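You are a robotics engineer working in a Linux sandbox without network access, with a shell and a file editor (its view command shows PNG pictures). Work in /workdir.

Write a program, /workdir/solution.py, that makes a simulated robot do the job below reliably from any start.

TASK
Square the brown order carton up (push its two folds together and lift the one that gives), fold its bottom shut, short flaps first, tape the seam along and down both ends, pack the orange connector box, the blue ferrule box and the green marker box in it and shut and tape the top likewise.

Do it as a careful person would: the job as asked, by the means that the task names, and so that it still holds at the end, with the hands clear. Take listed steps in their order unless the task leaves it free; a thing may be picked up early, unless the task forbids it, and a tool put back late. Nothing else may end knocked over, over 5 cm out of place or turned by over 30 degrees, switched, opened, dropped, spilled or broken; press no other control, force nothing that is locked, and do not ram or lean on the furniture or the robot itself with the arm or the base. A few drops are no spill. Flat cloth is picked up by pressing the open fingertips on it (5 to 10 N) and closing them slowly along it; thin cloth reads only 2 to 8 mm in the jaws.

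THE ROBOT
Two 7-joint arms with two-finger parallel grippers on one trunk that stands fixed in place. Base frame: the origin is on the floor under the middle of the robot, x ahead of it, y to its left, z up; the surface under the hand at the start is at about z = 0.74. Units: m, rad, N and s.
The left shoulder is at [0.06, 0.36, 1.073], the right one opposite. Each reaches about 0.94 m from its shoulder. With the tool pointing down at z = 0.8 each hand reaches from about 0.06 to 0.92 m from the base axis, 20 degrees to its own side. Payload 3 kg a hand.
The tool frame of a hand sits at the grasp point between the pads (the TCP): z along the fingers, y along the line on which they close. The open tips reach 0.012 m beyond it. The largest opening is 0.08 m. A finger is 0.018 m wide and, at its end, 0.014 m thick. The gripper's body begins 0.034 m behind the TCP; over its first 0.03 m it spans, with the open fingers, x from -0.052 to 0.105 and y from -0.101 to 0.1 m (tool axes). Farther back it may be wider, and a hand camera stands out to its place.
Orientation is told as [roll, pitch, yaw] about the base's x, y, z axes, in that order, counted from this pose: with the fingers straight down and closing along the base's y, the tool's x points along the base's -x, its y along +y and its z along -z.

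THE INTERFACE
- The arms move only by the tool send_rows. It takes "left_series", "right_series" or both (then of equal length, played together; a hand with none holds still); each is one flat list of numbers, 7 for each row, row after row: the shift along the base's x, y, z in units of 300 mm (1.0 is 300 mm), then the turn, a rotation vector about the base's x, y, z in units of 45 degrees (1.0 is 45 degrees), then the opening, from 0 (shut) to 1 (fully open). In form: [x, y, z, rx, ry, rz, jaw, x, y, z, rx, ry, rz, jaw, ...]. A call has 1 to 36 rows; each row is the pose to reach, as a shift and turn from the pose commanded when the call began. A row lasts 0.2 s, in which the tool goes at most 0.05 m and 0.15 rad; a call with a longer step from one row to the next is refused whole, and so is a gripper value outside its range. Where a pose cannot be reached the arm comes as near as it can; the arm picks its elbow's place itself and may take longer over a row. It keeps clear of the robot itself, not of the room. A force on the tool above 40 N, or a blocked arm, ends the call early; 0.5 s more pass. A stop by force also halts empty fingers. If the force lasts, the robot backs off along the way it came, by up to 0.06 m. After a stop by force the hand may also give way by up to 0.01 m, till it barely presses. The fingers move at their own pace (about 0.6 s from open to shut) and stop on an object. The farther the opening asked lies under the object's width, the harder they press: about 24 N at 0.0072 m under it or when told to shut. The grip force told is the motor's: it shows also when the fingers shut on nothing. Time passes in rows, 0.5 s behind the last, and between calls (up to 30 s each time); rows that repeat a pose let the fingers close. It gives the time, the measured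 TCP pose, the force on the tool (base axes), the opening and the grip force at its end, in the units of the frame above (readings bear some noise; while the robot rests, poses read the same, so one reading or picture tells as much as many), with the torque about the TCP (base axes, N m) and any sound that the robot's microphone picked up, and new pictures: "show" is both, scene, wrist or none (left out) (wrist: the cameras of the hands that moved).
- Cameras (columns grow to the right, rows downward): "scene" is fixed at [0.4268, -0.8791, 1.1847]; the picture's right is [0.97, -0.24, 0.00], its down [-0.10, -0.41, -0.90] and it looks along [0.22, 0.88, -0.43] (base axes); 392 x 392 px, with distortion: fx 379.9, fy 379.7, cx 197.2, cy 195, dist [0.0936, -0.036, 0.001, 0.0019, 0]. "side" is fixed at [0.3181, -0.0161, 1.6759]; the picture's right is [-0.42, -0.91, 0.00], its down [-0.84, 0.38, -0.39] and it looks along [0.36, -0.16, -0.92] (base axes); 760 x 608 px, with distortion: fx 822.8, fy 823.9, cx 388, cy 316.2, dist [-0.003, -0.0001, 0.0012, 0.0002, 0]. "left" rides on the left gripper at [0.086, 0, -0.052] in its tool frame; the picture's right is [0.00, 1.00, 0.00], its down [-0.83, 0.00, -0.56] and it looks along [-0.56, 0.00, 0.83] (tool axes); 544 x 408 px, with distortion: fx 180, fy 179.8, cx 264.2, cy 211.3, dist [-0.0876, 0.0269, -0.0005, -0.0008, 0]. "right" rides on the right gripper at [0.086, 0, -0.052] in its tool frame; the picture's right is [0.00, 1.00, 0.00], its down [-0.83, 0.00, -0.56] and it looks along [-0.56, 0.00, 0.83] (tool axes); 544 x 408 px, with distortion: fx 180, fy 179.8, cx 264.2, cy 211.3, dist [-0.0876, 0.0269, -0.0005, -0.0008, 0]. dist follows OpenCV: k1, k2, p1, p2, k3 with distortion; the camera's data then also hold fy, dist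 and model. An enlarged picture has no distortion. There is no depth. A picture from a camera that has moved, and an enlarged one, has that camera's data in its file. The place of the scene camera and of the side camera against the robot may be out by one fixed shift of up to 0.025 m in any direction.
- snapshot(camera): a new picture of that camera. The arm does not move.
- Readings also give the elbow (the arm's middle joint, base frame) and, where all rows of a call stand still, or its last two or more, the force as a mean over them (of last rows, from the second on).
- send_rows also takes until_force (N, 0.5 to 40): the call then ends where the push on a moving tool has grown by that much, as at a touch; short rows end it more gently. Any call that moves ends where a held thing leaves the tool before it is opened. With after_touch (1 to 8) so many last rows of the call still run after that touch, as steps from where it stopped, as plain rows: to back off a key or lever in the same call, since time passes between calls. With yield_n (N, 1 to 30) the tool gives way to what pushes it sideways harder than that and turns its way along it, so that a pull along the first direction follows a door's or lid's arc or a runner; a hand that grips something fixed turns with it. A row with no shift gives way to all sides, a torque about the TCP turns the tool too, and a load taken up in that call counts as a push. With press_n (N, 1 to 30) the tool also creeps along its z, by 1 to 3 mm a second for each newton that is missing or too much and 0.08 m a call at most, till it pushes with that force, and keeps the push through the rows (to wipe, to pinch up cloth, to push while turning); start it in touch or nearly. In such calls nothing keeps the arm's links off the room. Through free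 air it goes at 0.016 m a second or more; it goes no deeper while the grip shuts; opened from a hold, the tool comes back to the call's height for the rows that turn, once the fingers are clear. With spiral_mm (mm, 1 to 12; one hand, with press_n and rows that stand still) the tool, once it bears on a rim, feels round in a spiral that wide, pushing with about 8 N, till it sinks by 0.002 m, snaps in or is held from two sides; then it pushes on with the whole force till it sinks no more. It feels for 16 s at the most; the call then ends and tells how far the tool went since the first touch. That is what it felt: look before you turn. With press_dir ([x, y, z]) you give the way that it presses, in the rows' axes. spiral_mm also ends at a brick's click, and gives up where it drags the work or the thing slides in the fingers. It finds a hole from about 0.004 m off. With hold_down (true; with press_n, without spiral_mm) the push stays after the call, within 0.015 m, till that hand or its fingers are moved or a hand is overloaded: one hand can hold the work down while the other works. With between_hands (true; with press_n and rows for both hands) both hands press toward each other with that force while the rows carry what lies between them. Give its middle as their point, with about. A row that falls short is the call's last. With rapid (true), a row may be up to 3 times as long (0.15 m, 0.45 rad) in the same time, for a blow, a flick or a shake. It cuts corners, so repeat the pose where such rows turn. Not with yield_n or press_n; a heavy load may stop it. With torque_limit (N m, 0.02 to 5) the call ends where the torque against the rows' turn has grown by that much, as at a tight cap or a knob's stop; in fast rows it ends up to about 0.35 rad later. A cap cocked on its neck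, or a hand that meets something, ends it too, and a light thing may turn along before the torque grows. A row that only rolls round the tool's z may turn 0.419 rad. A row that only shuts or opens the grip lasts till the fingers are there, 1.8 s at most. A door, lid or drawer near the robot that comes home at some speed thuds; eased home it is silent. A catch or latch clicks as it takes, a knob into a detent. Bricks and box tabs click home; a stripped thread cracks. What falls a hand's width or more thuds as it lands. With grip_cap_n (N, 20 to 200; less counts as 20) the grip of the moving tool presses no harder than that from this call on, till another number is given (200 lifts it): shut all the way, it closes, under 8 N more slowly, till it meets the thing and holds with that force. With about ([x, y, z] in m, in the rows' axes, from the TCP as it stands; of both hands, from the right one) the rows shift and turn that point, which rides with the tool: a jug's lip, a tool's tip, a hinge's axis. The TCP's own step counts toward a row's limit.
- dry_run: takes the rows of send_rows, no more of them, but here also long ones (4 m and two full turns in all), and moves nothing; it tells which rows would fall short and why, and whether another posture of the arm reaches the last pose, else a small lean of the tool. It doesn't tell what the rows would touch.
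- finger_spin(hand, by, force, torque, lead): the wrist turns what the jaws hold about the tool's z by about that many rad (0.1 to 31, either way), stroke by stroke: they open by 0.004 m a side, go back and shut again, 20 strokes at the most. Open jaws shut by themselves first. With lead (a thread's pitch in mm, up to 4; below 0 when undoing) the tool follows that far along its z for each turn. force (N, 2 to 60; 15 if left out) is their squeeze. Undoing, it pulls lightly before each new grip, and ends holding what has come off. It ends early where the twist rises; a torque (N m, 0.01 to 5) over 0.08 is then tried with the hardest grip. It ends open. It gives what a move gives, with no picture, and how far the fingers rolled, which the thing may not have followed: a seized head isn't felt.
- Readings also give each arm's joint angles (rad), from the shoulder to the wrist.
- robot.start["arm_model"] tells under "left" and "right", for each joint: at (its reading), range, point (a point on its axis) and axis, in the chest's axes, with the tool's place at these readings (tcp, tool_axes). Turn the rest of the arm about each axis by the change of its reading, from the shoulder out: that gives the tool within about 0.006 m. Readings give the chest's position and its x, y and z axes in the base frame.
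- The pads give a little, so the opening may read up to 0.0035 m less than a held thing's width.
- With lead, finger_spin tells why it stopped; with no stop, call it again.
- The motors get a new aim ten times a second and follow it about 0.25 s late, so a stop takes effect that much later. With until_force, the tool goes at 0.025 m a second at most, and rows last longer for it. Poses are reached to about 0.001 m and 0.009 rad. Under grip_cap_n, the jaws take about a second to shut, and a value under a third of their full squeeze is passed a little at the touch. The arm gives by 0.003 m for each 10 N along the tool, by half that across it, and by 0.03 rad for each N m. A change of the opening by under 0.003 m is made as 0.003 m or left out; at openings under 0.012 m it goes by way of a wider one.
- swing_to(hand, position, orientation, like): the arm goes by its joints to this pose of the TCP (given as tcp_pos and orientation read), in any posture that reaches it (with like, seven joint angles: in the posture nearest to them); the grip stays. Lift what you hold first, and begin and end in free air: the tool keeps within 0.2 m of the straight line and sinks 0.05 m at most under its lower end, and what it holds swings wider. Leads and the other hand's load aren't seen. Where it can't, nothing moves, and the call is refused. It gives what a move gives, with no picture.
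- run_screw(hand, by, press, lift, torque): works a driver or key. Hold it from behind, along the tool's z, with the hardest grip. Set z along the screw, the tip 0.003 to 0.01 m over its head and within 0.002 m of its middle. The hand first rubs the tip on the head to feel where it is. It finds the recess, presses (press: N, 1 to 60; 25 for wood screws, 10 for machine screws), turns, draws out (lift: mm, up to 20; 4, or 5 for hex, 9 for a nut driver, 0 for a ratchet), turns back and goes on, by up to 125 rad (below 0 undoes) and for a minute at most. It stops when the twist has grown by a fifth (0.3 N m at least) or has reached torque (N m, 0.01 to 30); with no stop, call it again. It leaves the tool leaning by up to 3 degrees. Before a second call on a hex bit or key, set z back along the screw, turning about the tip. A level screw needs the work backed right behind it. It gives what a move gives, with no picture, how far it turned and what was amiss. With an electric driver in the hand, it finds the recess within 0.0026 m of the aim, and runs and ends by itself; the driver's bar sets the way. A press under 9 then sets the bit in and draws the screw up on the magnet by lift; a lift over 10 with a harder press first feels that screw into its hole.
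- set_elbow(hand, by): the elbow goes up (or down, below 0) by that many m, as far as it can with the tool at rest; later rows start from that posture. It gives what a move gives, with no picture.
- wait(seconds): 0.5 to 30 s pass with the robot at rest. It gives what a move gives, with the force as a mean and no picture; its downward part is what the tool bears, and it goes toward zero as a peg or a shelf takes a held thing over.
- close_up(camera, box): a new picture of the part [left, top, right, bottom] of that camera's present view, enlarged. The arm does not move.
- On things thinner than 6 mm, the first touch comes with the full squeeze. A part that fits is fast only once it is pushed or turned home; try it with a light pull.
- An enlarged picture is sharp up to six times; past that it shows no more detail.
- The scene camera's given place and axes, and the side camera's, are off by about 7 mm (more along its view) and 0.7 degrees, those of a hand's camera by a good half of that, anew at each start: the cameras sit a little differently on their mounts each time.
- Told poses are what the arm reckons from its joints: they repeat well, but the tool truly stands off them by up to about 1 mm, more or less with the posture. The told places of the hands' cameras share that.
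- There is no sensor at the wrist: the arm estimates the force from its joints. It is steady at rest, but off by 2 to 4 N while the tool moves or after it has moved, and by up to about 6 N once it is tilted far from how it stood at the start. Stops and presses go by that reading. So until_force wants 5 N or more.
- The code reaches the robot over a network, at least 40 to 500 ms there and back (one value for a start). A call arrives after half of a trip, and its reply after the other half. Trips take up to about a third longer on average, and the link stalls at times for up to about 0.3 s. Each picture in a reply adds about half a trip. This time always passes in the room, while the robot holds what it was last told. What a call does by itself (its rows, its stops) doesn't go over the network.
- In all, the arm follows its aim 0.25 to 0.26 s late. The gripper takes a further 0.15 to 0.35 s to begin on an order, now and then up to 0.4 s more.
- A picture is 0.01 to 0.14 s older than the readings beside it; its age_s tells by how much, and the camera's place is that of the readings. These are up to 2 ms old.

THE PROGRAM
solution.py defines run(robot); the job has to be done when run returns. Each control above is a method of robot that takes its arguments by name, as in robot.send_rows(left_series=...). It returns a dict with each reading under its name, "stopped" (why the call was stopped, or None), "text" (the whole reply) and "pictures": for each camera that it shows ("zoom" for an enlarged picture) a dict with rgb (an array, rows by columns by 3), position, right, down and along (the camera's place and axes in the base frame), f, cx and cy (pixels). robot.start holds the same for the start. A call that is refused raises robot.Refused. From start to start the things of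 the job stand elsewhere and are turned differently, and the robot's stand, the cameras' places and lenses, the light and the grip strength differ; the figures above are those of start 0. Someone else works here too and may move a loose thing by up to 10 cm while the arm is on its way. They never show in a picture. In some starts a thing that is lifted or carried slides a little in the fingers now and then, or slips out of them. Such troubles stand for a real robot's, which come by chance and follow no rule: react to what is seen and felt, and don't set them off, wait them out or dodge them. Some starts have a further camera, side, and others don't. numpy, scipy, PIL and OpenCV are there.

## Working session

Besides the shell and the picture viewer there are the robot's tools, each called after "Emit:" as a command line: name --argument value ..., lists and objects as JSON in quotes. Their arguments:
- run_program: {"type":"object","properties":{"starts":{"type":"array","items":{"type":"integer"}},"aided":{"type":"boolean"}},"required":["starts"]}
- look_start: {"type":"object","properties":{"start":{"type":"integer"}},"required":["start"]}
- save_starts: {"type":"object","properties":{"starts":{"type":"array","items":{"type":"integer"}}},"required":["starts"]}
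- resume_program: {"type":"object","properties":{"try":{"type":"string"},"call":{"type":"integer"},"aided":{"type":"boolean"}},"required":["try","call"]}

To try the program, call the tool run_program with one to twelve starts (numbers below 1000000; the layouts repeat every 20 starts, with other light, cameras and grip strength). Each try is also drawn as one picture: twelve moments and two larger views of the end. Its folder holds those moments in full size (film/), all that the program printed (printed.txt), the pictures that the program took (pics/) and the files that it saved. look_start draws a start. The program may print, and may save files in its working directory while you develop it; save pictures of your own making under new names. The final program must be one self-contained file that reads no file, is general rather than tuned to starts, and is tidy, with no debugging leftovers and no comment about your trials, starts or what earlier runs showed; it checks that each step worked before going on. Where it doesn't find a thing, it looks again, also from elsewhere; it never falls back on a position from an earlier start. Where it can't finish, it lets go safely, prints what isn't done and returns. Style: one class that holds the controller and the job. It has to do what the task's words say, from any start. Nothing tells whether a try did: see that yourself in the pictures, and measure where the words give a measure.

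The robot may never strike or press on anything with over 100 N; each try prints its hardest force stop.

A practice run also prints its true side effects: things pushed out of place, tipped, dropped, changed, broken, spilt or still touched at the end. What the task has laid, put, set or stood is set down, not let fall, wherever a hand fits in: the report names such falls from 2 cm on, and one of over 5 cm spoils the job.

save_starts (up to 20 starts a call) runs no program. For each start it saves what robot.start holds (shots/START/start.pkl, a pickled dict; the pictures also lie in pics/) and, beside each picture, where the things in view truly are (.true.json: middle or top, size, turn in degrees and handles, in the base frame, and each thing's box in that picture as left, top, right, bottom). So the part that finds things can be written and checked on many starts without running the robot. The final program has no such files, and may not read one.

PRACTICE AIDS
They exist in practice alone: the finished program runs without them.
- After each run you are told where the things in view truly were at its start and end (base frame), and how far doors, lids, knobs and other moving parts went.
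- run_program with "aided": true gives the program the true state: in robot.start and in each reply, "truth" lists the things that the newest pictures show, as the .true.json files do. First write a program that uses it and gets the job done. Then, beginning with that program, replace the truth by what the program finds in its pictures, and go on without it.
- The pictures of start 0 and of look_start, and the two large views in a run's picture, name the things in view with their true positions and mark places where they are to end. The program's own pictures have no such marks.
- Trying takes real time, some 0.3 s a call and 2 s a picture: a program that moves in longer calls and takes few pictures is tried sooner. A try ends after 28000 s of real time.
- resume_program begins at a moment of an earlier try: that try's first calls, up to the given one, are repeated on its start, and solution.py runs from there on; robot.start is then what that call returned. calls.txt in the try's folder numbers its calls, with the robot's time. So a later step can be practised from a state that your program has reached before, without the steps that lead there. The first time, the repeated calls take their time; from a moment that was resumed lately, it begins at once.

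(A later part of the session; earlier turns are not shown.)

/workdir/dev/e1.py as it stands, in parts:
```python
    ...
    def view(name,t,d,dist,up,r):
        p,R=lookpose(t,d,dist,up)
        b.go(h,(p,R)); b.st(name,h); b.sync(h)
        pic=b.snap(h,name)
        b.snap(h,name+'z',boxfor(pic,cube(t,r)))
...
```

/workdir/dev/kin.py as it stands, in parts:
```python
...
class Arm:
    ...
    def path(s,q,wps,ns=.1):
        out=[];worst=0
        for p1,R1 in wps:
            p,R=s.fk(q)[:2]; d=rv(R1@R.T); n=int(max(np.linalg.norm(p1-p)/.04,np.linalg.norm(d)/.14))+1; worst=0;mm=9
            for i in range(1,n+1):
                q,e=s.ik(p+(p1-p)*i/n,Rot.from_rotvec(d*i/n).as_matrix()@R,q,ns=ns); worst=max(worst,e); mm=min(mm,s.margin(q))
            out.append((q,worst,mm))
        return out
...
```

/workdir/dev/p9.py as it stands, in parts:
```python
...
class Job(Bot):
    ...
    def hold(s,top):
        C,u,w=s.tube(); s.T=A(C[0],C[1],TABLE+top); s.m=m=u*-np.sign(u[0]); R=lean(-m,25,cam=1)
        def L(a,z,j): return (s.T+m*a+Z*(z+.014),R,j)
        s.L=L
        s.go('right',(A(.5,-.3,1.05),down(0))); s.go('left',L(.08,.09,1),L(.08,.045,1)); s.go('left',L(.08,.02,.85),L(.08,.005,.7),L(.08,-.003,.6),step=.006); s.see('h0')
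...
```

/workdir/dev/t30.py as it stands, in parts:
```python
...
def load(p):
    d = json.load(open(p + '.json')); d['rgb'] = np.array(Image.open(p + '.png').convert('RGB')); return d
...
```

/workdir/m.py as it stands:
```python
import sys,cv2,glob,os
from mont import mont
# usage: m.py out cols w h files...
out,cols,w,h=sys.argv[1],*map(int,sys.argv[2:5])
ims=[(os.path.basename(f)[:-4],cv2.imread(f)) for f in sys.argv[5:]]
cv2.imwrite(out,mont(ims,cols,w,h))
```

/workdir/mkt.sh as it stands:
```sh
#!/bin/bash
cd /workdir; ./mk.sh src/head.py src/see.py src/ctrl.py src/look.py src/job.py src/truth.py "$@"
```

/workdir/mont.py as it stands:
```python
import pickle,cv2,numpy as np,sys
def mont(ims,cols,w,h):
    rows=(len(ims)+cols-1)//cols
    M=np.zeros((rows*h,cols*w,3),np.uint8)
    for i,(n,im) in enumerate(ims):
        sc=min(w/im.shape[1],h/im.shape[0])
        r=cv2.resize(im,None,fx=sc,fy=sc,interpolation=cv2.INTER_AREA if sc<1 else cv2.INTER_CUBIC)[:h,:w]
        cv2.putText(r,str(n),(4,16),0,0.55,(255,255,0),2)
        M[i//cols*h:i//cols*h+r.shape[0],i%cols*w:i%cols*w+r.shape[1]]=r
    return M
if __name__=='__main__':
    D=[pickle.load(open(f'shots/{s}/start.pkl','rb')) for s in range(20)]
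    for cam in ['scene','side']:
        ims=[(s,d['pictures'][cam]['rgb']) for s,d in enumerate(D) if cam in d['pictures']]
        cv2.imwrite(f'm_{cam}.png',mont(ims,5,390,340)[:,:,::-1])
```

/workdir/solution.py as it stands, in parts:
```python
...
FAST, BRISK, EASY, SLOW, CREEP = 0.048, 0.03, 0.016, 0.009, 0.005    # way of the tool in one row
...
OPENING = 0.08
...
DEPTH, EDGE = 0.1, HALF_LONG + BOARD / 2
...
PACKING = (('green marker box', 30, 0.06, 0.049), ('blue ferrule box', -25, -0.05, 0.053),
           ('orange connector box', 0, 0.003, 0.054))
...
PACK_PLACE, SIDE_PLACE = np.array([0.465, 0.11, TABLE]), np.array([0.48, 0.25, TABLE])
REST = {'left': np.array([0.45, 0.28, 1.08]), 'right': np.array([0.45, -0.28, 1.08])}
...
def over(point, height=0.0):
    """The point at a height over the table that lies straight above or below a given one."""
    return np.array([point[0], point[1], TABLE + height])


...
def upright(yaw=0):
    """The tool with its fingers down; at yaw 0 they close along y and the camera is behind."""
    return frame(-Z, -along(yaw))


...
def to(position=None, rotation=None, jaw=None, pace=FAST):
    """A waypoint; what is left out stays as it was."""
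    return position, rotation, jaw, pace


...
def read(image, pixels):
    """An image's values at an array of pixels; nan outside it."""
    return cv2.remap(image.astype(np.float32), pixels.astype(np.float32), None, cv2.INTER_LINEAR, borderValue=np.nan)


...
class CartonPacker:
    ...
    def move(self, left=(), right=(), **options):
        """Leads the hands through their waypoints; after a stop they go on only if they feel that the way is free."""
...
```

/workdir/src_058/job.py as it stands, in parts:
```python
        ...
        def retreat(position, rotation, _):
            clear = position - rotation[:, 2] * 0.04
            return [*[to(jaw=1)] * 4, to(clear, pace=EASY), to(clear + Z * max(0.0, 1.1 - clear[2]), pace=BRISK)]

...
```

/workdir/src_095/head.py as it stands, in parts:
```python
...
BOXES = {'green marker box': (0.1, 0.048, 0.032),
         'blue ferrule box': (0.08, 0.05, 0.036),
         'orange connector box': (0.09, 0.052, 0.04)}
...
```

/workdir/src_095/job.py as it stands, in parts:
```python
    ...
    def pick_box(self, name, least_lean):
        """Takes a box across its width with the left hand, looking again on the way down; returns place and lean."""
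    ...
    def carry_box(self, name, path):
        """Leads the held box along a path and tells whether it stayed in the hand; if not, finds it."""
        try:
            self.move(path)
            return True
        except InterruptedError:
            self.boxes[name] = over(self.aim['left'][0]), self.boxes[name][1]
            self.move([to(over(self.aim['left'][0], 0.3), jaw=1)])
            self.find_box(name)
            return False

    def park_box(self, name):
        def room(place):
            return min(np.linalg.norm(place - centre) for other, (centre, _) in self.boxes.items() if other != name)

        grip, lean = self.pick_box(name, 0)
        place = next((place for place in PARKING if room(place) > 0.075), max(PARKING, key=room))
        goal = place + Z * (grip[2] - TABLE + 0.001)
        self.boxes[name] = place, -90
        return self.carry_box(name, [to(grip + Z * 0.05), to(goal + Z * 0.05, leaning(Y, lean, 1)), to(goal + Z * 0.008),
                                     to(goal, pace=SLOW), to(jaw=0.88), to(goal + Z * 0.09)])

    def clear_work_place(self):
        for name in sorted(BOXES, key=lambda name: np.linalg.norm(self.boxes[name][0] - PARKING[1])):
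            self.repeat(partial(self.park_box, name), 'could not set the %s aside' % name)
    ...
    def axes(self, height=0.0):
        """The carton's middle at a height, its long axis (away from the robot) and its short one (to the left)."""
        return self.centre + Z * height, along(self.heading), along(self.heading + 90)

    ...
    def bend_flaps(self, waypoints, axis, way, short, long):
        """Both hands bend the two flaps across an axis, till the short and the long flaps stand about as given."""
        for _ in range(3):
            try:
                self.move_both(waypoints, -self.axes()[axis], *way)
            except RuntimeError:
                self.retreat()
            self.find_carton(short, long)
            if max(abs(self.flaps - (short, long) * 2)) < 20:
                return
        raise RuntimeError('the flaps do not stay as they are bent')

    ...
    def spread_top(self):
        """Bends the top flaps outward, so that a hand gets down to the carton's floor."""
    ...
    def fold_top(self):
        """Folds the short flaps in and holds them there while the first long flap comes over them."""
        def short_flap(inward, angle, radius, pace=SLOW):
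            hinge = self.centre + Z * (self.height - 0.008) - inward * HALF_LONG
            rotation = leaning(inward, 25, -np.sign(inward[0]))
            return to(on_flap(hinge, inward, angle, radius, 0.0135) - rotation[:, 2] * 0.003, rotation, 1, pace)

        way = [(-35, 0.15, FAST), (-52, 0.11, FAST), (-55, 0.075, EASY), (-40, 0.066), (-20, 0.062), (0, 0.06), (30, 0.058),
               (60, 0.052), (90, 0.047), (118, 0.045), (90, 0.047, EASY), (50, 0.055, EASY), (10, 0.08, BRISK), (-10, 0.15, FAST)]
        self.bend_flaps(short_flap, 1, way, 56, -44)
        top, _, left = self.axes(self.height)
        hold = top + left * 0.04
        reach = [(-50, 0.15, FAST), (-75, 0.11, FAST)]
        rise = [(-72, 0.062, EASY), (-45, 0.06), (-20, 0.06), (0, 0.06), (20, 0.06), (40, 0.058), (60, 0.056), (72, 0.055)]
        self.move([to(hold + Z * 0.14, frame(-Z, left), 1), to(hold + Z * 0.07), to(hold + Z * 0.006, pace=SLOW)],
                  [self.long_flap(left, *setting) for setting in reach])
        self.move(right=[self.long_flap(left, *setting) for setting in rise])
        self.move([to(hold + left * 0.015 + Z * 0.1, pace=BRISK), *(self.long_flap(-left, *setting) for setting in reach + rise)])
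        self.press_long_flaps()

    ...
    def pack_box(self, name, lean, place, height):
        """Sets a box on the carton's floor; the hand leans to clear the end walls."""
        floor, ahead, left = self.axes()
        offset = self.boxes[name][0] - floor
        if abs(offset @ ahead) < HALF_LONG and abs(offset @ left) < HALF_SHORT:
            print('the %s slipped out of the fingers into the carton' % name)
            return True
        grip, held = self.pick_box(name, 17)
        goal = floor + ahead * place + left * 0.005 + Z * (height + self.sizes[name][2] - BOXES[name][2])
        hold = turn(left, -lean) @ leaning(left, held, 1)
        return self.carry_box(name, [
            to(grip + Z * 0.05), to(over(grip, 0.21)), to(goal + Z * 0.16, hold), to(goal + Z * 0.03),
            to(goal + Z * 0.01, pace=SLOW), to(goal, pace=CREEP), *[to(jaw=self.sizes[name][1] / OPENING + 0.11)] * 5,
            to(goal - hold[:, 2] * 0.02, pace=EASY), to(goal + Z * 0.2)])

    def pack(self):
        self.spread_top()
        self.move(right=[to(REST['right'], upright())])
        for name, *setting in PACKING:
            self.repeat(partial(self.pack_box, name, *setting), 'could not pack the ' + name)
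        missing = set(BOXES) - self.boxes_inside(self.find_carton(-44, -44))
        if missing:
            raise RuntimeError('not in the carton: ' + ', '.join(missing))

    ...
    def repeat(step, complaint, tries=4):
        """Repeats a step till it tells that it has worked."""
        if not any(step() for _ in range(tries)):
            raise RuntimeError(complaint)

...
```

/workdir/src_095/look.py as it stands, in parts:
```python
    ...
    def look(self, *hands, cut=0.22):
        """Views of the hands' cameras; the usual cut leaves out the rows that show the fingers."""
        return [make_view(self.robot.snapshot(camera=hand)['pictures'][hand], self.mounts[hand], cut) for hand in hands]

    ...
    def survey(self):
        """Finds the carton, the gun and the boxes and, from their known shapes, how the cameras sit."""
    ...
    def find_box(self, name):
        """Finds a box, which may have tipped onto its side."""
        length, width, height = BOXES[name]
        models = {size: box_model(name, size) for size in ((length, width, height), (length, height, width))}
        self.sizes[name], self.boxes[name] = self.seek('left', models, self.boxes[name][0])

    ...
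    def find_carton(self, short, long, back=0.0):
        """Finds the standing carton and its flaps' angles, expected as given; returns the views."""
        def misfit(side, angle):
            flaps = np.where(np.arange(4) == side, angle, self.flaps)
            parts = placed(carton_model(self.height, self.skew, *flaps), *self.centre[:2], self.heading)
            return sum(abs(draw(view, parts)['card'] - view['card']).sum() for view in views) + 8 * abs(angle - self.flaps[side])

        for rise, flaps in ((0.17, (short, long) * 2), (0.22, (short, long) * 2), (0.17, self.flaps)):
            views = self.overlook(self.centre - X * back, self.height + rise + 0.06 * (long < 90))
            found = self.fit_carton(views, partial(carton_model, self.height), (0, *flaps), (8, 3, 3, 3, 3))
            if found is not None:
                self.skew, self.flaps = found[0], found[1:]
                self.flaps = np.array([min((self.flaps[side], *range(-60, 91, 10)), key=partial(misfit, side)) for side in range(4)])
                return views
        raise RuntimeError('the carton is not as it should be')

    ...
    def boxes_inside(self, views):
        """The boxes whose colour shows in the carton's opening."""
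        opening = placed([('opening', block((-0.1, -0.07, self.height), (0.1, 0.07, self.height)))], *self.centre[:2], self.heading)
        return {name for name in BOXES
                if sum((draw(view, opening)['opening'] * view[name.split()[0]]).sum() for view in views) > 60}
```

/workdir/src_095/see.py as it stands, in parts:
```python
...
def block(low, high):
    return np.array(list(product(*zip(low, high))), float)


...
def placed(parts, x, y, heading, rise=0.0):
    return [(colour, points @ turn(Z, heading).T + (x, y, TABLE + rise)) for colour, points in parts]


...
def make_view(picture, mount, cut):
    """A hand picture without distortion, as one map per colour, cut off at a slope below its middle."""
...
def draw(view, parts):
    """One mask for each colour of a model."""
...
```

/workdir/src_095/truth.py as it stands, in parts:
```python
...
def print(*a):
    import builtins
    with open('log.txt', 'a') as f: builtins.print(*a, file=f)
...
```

View /workdir/v.png

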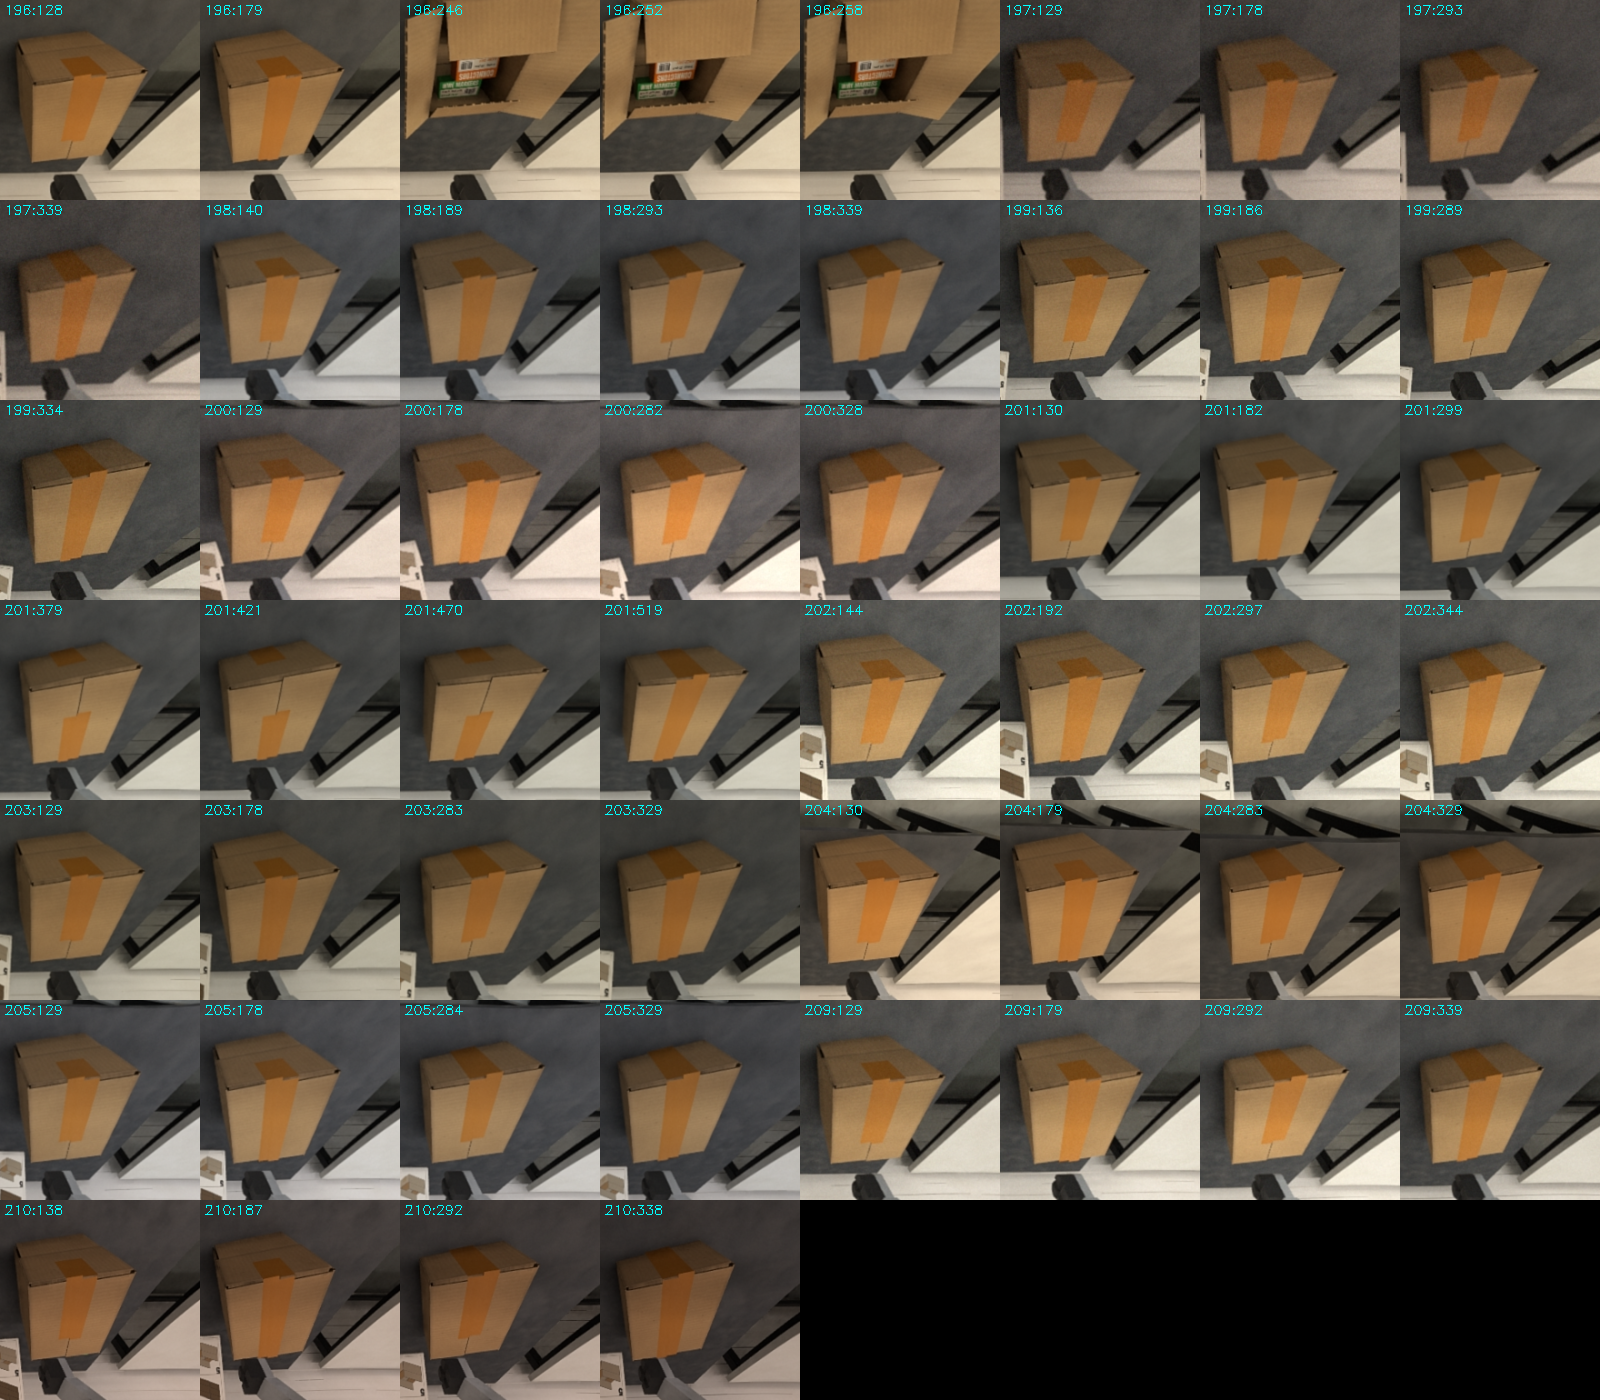

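View /workdir/runs/095_start196/film.png

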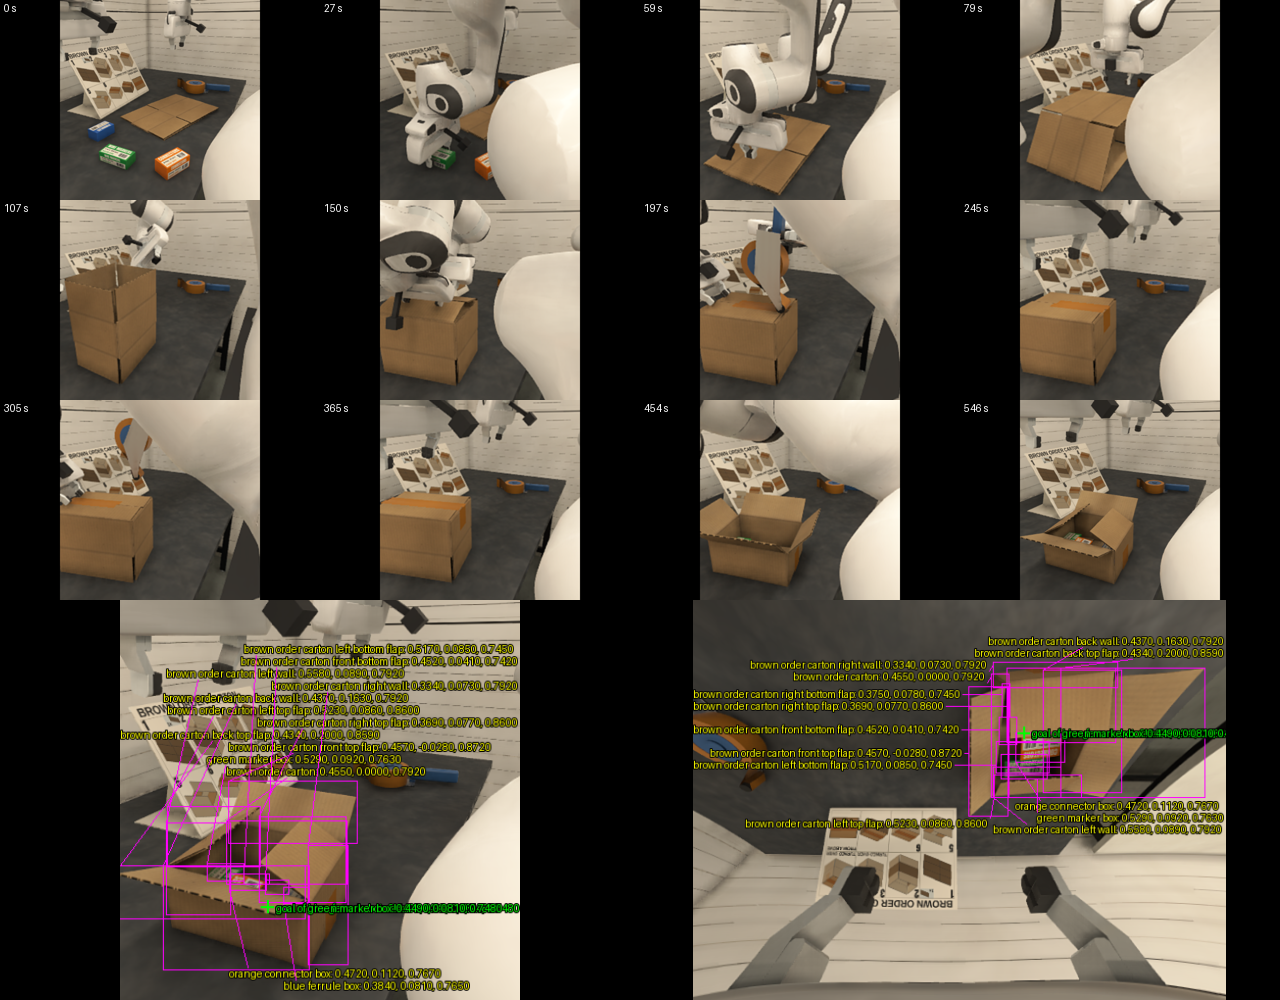

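```bash
cd /workdir; sed -n 160,186p runs/095_start196/calls.txt | tr '\n' ';'; P=runs/095_start196/pics; python m.py v2.png 4 400 300 $P/202_left.png $P/203_right.png $P/209_left.png $P/221_left.png $P/224_left.png $P/229_left.png $P/231_left.png $P/234_left.png $P/239_left.png $P/240_right.png $P/245_left.png $P/246_right.png; for n in 206 209 213 217 221 224 229 231 234; do echo $n $(cut -c1-42 $P/${n}_left.json); done
```

```text
160 411.3 s snapshot;161 416.3 s send_rows;162 422.5 s send_rows;163 428.0 s send_rows;164 428.9 s send_rows;165 429.0 s snapshot;166 429.3 s snapshot;167 431.3 s send_rows;168 435.4 s send_rows;169 435.5 s snapshot;170 437.0 s send_rows;171 438.9 s send_rows;172 439.1 s snapshot;173 440.9 s send_rows;174 448.0 s send_rows;175 451.0 s send_rows;176 451.2 s snapshot;177 453.6 s send_rows;178 455.7 s send_rows;179 455.8 s snapshot;180 457.9 s send_rows;181 465.9 s send_rows;182 468.6 s send_rows;183 468.8 s snapshot;184 470.4 s send_rows;185 472.3 s send_rows;186 472.5 s snapshot;206 {"position": [0.7199, 0.4105, 0.9214], "ri
209 {"position": [0.7182, 0.39, 0.8445], "righ
213 {"position": [0.7998, 0.4109, 0.9213], "ri
217 {"position": [0.7978, 0.3931, 0.848], "rig
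221 {"position": [0.64, 0.4124, 0.921], "right
224 {"position": [0.6385, 0.3941, 0.8518], "ri
229 {"position": [0.5436, 0.2861, 1.1154], "ri
231 {"position": [0.5938, 0.3534, 0.9212], "ri
234 {"position": [0.5892, 0.3362, 0.8532], "ri
```

View /workdir/v2.png

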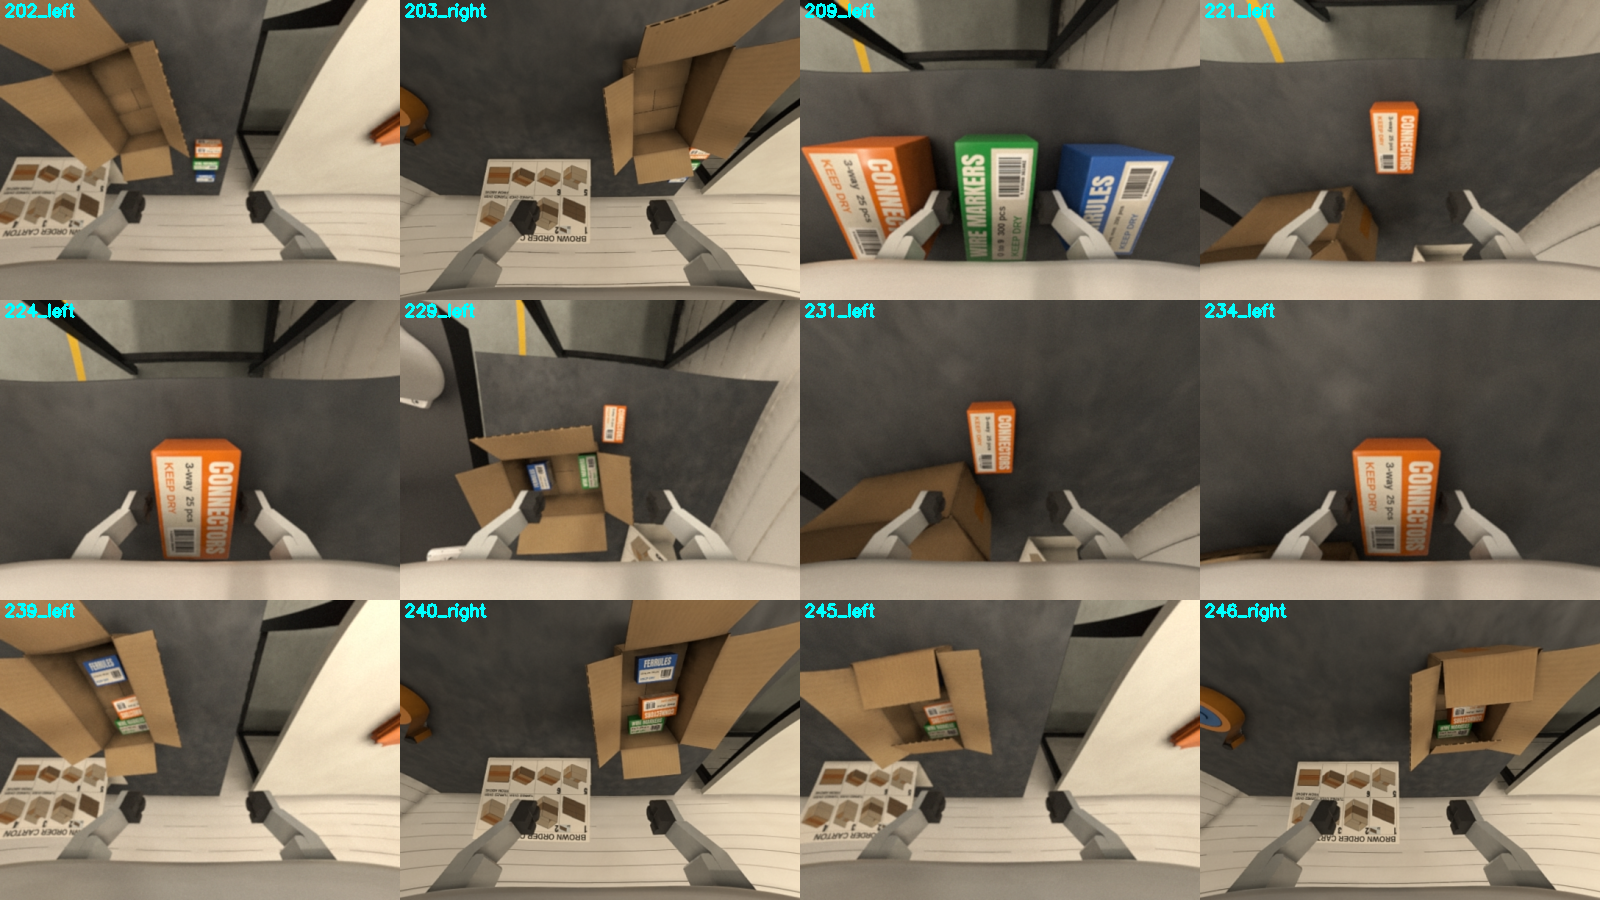

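```bash
cd /workdir; grep -l "into the carton" runs/*/printed.txt runs/*/log.txt 2>/dev/null | head; echo ---; for d in runs/058* runs/067* runs/071* runs/081*; do grep -H "carry_box.*left the tool\|carry_box.*slip" $d/log.txt 2>/dev/null | cut -c1-150; done; echo ---; grep -h -B2 "inside" runs/081*/log.txt runs/071*/log.txt | grep flaps | cut -c1-60 | tr '\n' ' '; echo; grep -h "carry_box<pack" runs/081*/log.txt | cut -c1-120 | head -8; cat dev/t30.py
cat > dev/t33.py <<'E'
import sys, glob, pickle; sys.path.insert(0,'dev')
from t30 import *
for d in sorted(glob.glob('runs/081*')+glob.glob('runs/071*')+glob.glob('runs/067*')):
    fs=sorted(glob.glob(d+'/views/*.pkl')); out=[]
    for k,f in enumerate(fs):
        if 'find_carton' not in f: continue
        kind,pics,st,tr,rd=pickle.load(open(f,'rb'))
        if k+1>=len(fs): continue
        st2=pickle.load(open(fs[k+1],'rb'))[2]
        if st2['height'] is None or st2['height']>.12 or max(st2['flaps'])>-20: continue
        views=[make_view(p,st['mounts'][h],.22) for p,h in zip(pics,st['hands'])]
        op=placed([('opening', block((-0.1, -0.07, st2['height']), (0.1, 0.07, st2['height'])))], *st2['centre'][:2], st2['heading'])
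        out.append([int(sum((draw(v,op)['opening']*v[n.split()[0]]).sum() for v in views)) for n in BOXES])
    if out: print(d[5:],out)
E
python dev/t33.py
```

```text
---
runs/058_start114/log.txt:#13 t21 carry_box<park_box |l p[0.789 0.317 0.813] e[-11.3  -8.2 -39. ] w0.0 g19 M[-0.   0.   0.1] stopped in row 14 (left h
runs/058_start114/log.txt:#196 t471 carry_box<pack_box |l p[0.713 0.315 0.95 ] e[242.9 194.3 -43.9] w0.0 g14 M[0.2 0.1 0.1] stopped in row 6 (left han
runs/058_start117/log.txt:#173 t460 carry_box<pack_box |l p[0.802 0.322 0.943] e[276.  193.3 -45.9] stopped in row 5 (left hand): the held thing left 
runs/058_start123/log.txt:#27 t43 carry_box<park_box |l p[0.461 0.225 0.816] e[-178.8 -100.1  -40.2] w0.0 g32 M[-0.1  0.2 -0.1] stopped in row 5 (left
runs/058_start123/log.txt:#36 t55 carry_box<park_box |l p[0.563 0.281 0.816] e[-77.1 -43.9 -40.4] w0.0 g32 M[-0.1  0.2 -0.1] stopped in row 7 (left ha
runs/067_start130/log.txt:#27 t47 carry_box<park_box |l p[0.61  0.294 0.816] e[-29.7 -31.1 -40.3] w0.0 g33 M[-0.2 -0.  -0. ] stopped in row 9 (left ha
runs/067_start132/log.txt:#189 t436 carry_box<pack_box |l p[0.64  0.326 0.902] e[175.6 208.1 -91.5] w0.0 g26 M[ 0.1 -0.4 -0.5] stopped in row 4 (left 
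runs/067_start134/log.txt:#34 t52 carry_box<park_box |l p[0.416 0.114 0.815] e[-224.4 -211.5  -40.9] w0.0 g22 M[0.1 0.1 0.1] stopped in row 4 (left ha
runs/071_start135/log.txt:#27 t42 carry_box<park_box |l p[0.624 0.315 0.82 ] e[-16.2  -9.8 -39.8] stopped in row 8 (left hand): the held thing left th
runs/081_start135/log.txt:#28 t35 carry_box<park_box |l p[0.707 0.218 0.811] e[ -13.3 -106.6  -41.2] w0.0 g28 M[ 0.3 -0.3 -0. ] stopped in row 4 (left
runs/081_start141/log.txt:#20 t24 carry_box<park_box |l p[0.674 0.119 0.811] e[-125.8 -206.3  -40.8] w0.0 g16 M[-0.1  0.  -0. ] stopped in row 4 (left
runs/081_start150/log.txt:#246 t570 carry_box<pack_box |l p[0.718 0.326 0.892] e[ 258.3  210.4 -102.5] stopped in row 4 (left hand): the held thing le
---
       flaps [-46. -45. -41. -44.]         flaps [-44. -44. -43. -43.]         flaps [-47. -46. -43. -45.]         flaps [-46. -46. -44. -45.]         flaps [-44. -44. -42. -44.]         flaps [-45. -45. -40. -45.]         flaps [-45. -43. -46. -43.]         flaps [-45. -45. -44. -43.]         flaps [-46. -45. -44. -45.]         flaps [-46. -46. -43. -45.]         flaps [-46. -45. -44. -45.]         flaps [-44. -45. -42. -44.]         flaps [-45. -46. -40. -45.]         flaps [-45. -45. -42. -45.]         flaps [-45. -45. -42. -44.]         flaps [-45. -44. -43. -44.]  
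#199 t435 carry_box<pack_box |l p[0.523 0.122 0.988] e[ 0.3 -1.3 -0.5] 
#206 t453 carry_box<pack_box |l p[0.414 0.104 0.993] 
#213 t468 carry_box<pack_box |l p[0.466 0.113 0.994] 
#182 t465 carry_box<pack_box |l p[0.522 0.128 0.989] e[-1.5  0.7 -0.2] 
#189 t482 carry_box<pack_box |l p[0.414 0.106 0.994] 
#196 t498 carry_box<pack_box |l p[0.467 0.117 0.994] 
#176 t469 carry_box<pack_box |l p[0.522 0.123 0.989] 
#183 t485 carry_box<pack_box |l p[0.413 0.107 0.993] 
import sys, json, numpy as np, cv2
sys.path.insert(0, '.')
from solution import *
from PIL import Image
def load(p):
    d = json.load(open(p + '.json')); d['rgb'] = np.array(Image.open(p + '.png').convert('RGB')); return d
if __name__ == '__main__':
  outs = []
  for n in (362, 364, 366, 368, 370, 372):
    pic = load('runs/084_start161/pics/%d_right' % n); v = make_view(pic, np.zeros(6), 0.22)
    print(n, np.round(pic['position'], 3))
    res = {}
    for lie in GUN_LIES:
        pose, m = locate([v], gun_model(lie), np.array([0.5, 0.0]), 0.3); res[lie] = pose, m
        print('   ', lie, np.round(pose, 3), round(m, 2))
    lie = max(res, key=lambda k: res[k][1])
    im = np.dstack([v['blue'], v['orange'] * 0.6, v['orange']]) * 255
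    im = im.astype(np.uint8).copy()
    for c, m in draw(v, placed(gun_model(lie), *res[lie][0])).items():
        cv2.drawContours(im, cv2.findContours(m, cv2.RETR_LIST, cv2.CHAIN_APPROX_NONE)[0], -1, (255, 255, 255), 1)
    outs.append(im)
  cv2.imwrite('v.png', np.vstack([np.hstack(outs[:3]), np.hstack(outs[3:])]))
067_start113 [[0, 0, 125], [956, 1104, 1216]]
067_start124 [[0, 0, 445], [719, 812, 1147]]
067_start125 [[0, 0, 53], [1173, 1099, 809]]
067_start126 [[0, 0, 16], [926, 1132, 654]]
067_start127 [[0, 0, 386], [1048, 945, 1113]]
067_start128 [[0, 0, 109], [944, 1116, 887]]
067_start130 [[0, 0, 119], [844, 1035, 1251]]
067_start132 [[0, 0, 127], [1020, 1194, 812]]
067_start133 [[0, 0, 28], [867, 1186, 1029]]
067_start134 [[0, 0, 168], [1200, 1101, 998]]
071_start136 [[0, 0, 51], [1105, 1002, 898]]
071_start138 [[0, 0, 499], [987, 1173, 1570]]
071_start139 [[0, 0, 152], [1207, 1073, 1411]]
071_start140 [[0, 0, 107], [1245, 1160, 872]]
071_start141 [[0, 0, 38], [1270, 1202, 781]]
071_start142 [[0, 0, 35], [900, 1138, 1139]]
071_start143 [[0, 0, 78], [1224, 1155, 1267]]
071_start149 [[0, 0, 23], [1225, 994, 1187]]
071_start151 [[0, 0, 1], [845, 1088, 1027]]
081_start135 [[0, 0, 0], [1188, 1085, 1153]]
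081_start136 [[0, 0, 103], [1093, 1059, 970]]
081_start137 [[0, 0, 21], [1136, 1171, 1344]]
081_start140 [[0, 0, 72], [1248, 1145, 772]]
081_start141 [[0, 0, 22], [1303, 1281, 787]]
081_start142 [[0, 0, 25], [936, 1173, 1109]]
081_start150 [[0, 0, 107], [1586, 1128, 1309]]
```

```bash
cd /workdir; sed -i "s/^        out.append(.*/        M=[draw(v,op)['opening'] for v in views]; out.append([int(sum((m*(v['warmth']>t)).sum() for m,v in zip(M,views))) for t in (1.0,1.1,1.2,1.3,1.4,1.5)])/" dev/t33.py; python dev/t33.py
```

```text
067_start113 [[1, 0, 0, 0, 0, 0], [893, 729, 597, 468, 329, 255]]
067_start124 [[0, 0, 0, 0, 0, 0], [847, 752, 637, 537, 419, 314]]
067_start125 [[0, 0, 0, 0, 0, 0], [470, 310, 203, 130, 92, 61]]
067_start126 [[0, 0, 0, 0, 0, 0], [326, 196, 119, 77, 61, 49]]
067_start127 [[2, 0, 0, 0, 0, 0], [455, 334, 199, 135, 98, 73]]
067_start128 [[0, 0, 0, 0, 0, 0], [579, 453, 317, 216, 142, 103]]
067_start130 [[0, 0, 0, 0, 0, 0], [887, 783, 664, 542, 429, 317]]
067_start132 [[1, 0, 0, 0, 0, 0], [485, 355, 250, 167, 112, 75]]
067_start133 [[0, 0, 0, 0, 0, 0], [766, 643, 508, 385, 285, 204]]
067_start134 [[11, 1, 0, 0, 0, 0], [523, 363, 252, 168, 108, 79]]
071_start136 [[0, 0, 0, 0, 0, 0], [595, 422, 308, 213, 137, 85]]
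071_start138 [[24, 5, 0, 0, 0, 0], [1191, 1029, 842, 637, 455, 328]]
071_start139 [[1, 0, 0, 0, 0, 0], [1070, 922, 743, 576, 438, 346]]
071_start140 [[0, 0, 0, 0, 0, 0], [482, 359, 269, 195, 131, 86]]
071_start141 [[0, 0, 0, 0, 0, 0], [431, 275, 177, 121, 95, 64]]
071_start142 [[0, 0, 0, 0, 0, 0], [898, 766, 640, 503, 379, 274]]
071_start143 [[4, 0, 0, 0, 0, 0], [908, 754, 621, 497, 392, 294]]
071_start149 [[0, 0, 0, 0, 0, 0], [955, 830, 676, 534, 431, 313]]
071_start151 [[0, 0, 0, 0, 0, 0], [827, 711, 575, 418, 281, 200]]
081_start135 [[0, 0, 0, 0, 0, 0], [858, 690, 499, 357, 251, 182]]
081_start136 [[0, 0, 0, 0, 0, 0], [665, 478, 332, 235, 142, 85]]
081_start137 [[0, 0, 0, 0, 0, 0], [1046, 872, 698, 529, 376, 295]]
081_start140 [[0, 0, 0, 0, 0, 0], [382, 289, 209, 149, 110, 84]]
081_start141 [[0, 0, 0, 0, 0, 0], [425, 294, 201, 159, 104, 82]]
081_start142 [[0, 0, 0, 0, 0, 0], [891, 750, 615, 492, 375, 278]]
081_start150 [[0, 0, 0, 0, 0, 0], [992, 875, 732, 596, 450, 297]]
```

```bash
cd /workdir; sed -i "s/^        M=\[draw.*/        M=[draw(v,op)['opening'] for v in views]; out.append([int(sum((m*(v[n.split()[0]]==1)).sum() for m,v in zip(M,views))) for n in BOXES])/" dev/t33.py; python dev/t33.py | awk '{$1="";printf "%s;", $0}'; echo
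python - <<'E'
def edit(p,*pairs):
    s=open(p).read()
    for a,b in pairs:
        assert s.count(a)==1,a; s=s.replace(a,b)
    open(p,'w').write(s)
edit('src/look.py',
('''        return {name for name in BOXES
                if sum((draw(view, opening)['opening'] * view[name.split()[0]]).sum() for view in views) > 60}''',
'''        return {name for name in BOXES
                if sum(draw(view, opening)['opening'][view[name.split()[0]] == 1].sum() for view in views) > 60}'''),
('range(-60, 91, 10)','range(-70, 91, 10)'))
edit('src/job.py',
('''        """Sets a box on the carton's floor; the hand leans to clear the end walls."""
        floor, ahead, left = self.axes()
''','''        """Sets a box on the carton's floor, or on a box that fell in; the hand leans to clear the end walls."""
        self.move(right=[to(REST['right'], upright())])
        floor, ahead, left = self.axes()
'''),
('''            return True
        grip, held = self.pick_box(name, 17)
''','''            return True
        if np.linalg.norm(offset) < 0.25:    # it fell so near that the hand may shift the carton in taking it
            self.park_box(name)
            self.find_carton(-44, -44)
            return False
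        grip, held = self.pick_box(name, 17)
'''),
('''        return self.carry_box(name, [
            to(grip + Z * 0.05), to(over(grip, 0.21)), to(goal + Z * 0.16, hold), to(goal + Z * 0.03),
            to(goal + Z * 0.01, pace=SLOW), to(goal, pace=CREEP), *[to(jaw=self.sizes[name][1] / OPENING + 0.11)] * 5,
            to(goal - hold[:, 2] * 0.02, pace=EASY), to(goal + Z * 0.2)])
''','''        self.boxes[name] = over(goal), self.heading + 90
        try:
            return self.carry_box(name, [
                to(grip + Z * 0.05), to(over(grip, 0.21)), to(goal + Z * 0.16, hold), to(goal + Z * 0.055),
                to(goal + Z * 0.01, pace=SLOW), to(goal, pace=CREEP), *[to(jaw=self.sizes[name][1] / OPENING + 0.11)] * 5,
                to(goal - hold[:, 2] * 0.02, pace=EASY), to(goal + Z * 0.2)])
        except RuntimeError:
            self.retreat()
            if name not in self.boxes_inside(self.find_carton(-44, -44)):
                raise
            return True
'''),
('''        self.spread_top()
        self.move(right=[to(REST['right'], upright())])
''','''        self.spread_top()
'''),
("""'could not pack the ' + name)""","""'could not pack the ' + name, 6)"""),
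('''            if max(abs(self.flaps - (short, long) * 2)) < 20:''','''            if max(abs(np.maximum(self.flaps, -44) - (short, long) * 2)) < 20:'''),
('''        way = [(-35, 0.15, FAST), (-52, 0.11, FAST), (-55, 0.075, EASY), (-40, 0.066), (-20, 0.062), (0, 0.06), (30, 0.058),
               (60, 0.052), (90, 0.047), (118, 0.045), (90, 0.047, EASY), (50, 0.055, EASY), (10, 0.08, BRISK), (-10, 0.15, FAST)]
''','''        sag = min(*self.flaps[0::2] + 47, 0)    # the fingers have to get under a flap that was pressed farther out
        way = [(sag - 35, 0.15, FAST), (sag - 52, 0.11, FAST), (sag - 55, 0.075, EASY), (-40, 0.066), (-20, 0.062), (0, 0.06),
               (30, 0.058), (60, 0.052), (90, 0.047), (118, 0.045), (90, 0.047, EASY), (50, 0.055, EASY), (10, 0.08, BRISK),
               (-10, 0.15, FAST)]
'''),
('''        hold = top + left * 0.04
        reach = [(-50, 0.15, FAST), (-75, 0.11, FAST)]
        rise = [(-72, 0.062, EASY),''','''        hold, sag = top + left * 0.04, min(*self.flaps[1::2] + 47, 0)
        reach = [(sag - 50, 0.15, FAST), (sag - 75, 0.11, FAST)]
        rise = [(sag - 72, 0.062, EASY),'''))
E
cat > dev/r196.py <<'E'

import json
from PIL import Image
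def _load(n):
    p = '/workdir/runs/095_start196/pics/' + n
    d = json.load(open(p + '.json')); d['rgb'] = np.array(Image.open(p + '.png').convert('RGB')); return d
class _Cont(Dev):
    def feed(s, *names):
        it = iter(map(_load, names))
        s.look = lambda *h, cut=.22: [make_view(next(it), s.mounts[k], cut) for k in h]
    def go(s):
        s.move = s.adopt_pose = s.untwist = lambda *a, **k: None
        s.feed('002_left', '003_right', '005_left', '006_right'); s.survey()
        s.gun_home = s.gun; s.centre, s.heading, s.height, s.flaps = PACK_PLACE, 12, DEPTH + 0.008, np.full(4, -44.)
        s.feed('202_left', '203_right'); s.find_carton(-44, -44)
        del s.look, s.move, s.adopt_pose, s.untwist
        for n in BOXES: s.boxes[n] = s.centre, 90
        name, *setting = PACKING[2]
        s.boxes[name] = over(s.aim['left'][0]), -90
        try:
            s.find_box(name)
            VARIANT(s, name, setting)
            s.repeat(partial(s.pack_box, name, *setting), 'could not pack', 6)
            s.boxes_inside(s.find_carton(-44, -44))
            s.fold_top()
        except s.failures as e:
            print('FAILED', repr(e))
def VARIANT(s, name, setting): pass
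def run(robot):
    _Cont(robot).go()
E
ls runs/095_start196/pics | head -20 | grep png | tr '\n' ' '; ./mkt.sh dev/r196.py; python - <<'E'
import sys; sys.path.insert(0,'dev')
import runpy, numpy as np, glob, json
g=runpy.run_path('solution.py')
from PIL import Image
class R:
    Refused=Exception; i=0
    start={h+k:v for h in('left','right') for k,v in(('_orientation',[0,0,0]),('_tcp_pos',[0,0,0]))}
s=g['CartonPacker'](R()); s.centre,s.heading,s.height=np.array([.465,.11,.74]),12,.108; s.flaps=np.full(4,-44.)
s.move = s.adopt_pose = s.untwist = lambda *a, **k: None
def feed(*names):
    it=iter(map(g['_load'],names)); s.look=lambda *h, cut=.22: [g['make_view'](next(it), s.mounts[k], cut) for k in h]
feed('002_left', '003_right', '005_left', '006_right'); s.survey(); s.centre,s.heading=np.array([.465,.11,.74]),12
for a,b,e in(('202_left','203_right',-44),('239_left','240_right',-44),('245_left','246_right',56),('251_left','252_right',56)):
    feed(a,b); v=s.find_carton(e,-44); print(a,s.centre.round(3),round(s.heading,1),s.flaps.round(),s.boxes_inside(v))
E
```

```text
 [[0, 0, 1], [558, 740, 893]]; [[0, 0, 0], [269, 511, 847]]; [[0, 0, 0], [865, 717, 470]]; [[0, 0, 0], [434, 721, 326]]; [[0, 0, 2], [765, 577, 455]]; [[0, 0, 0], [550, 794, 579]]; [[0, 0, 0], [389, 665, 887]]; [[0, 0, 1], [550, 788, 485]]; [[0, 0, 0], [383, 777, 766]]; [[0, 0, 11], [926, 730, 523]]; [[0, 0, 0], [842, 688, 595]]; [[0, 0, 24], [618, 841, 1191]]; [[0, 0, 1], [926, 740, 1070]]; [[0, 0, 0], [953, 767, 482]]; [[0, 0, 0], [975, 832, 431]]; [[0, 0, 0], [451, 750, 898]]; [[0, 0, 4], [937, 802, 908]]; [[0, 0, 0], [934, 693, 955]]; [[0, 0, 0], [451, 746, 827]]; [[0, 0, 0], [890, 724, 858]]; [[0, 0, 0], [835, 746, 665]]; [[0, 0, 0], [847, 782, 1046]]; [[0, 0, 0], [955, 761, 382]]; [[0, 0, 0], [1012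, 896, 425]]; [[0, 0, 0], [462, 768, 891]]; [[0, 0, 0], [1310, 770, 992]];
000_left.png 000_right.png 000_scene.png 000_side.png 002_left.png 003_right.png 006_left.png 007_right.png 009_left.png 013_left.png Traceback (most recent call last):
  File "<stdin>", line 12, in <module>
  File "solution.py", line 522, in survey
    views += self.look(*HANDS)
             ~~~~~~~~~^^^^^^^^
  File "<stdin>", line 11, in <lambda>
  File "solution.py", line 1344, in _load
    d = json.load(open(p + '.json')); d['rgb'] = np.array(Image.open(p + '.png').convert('RGB')); return d
                  ~~~~^^^^^^^^^^^^^
FileNotFoundError: [Errno 2] No such file or directory: '/workdir/runs/095_start196/pics/005_left.json'
```

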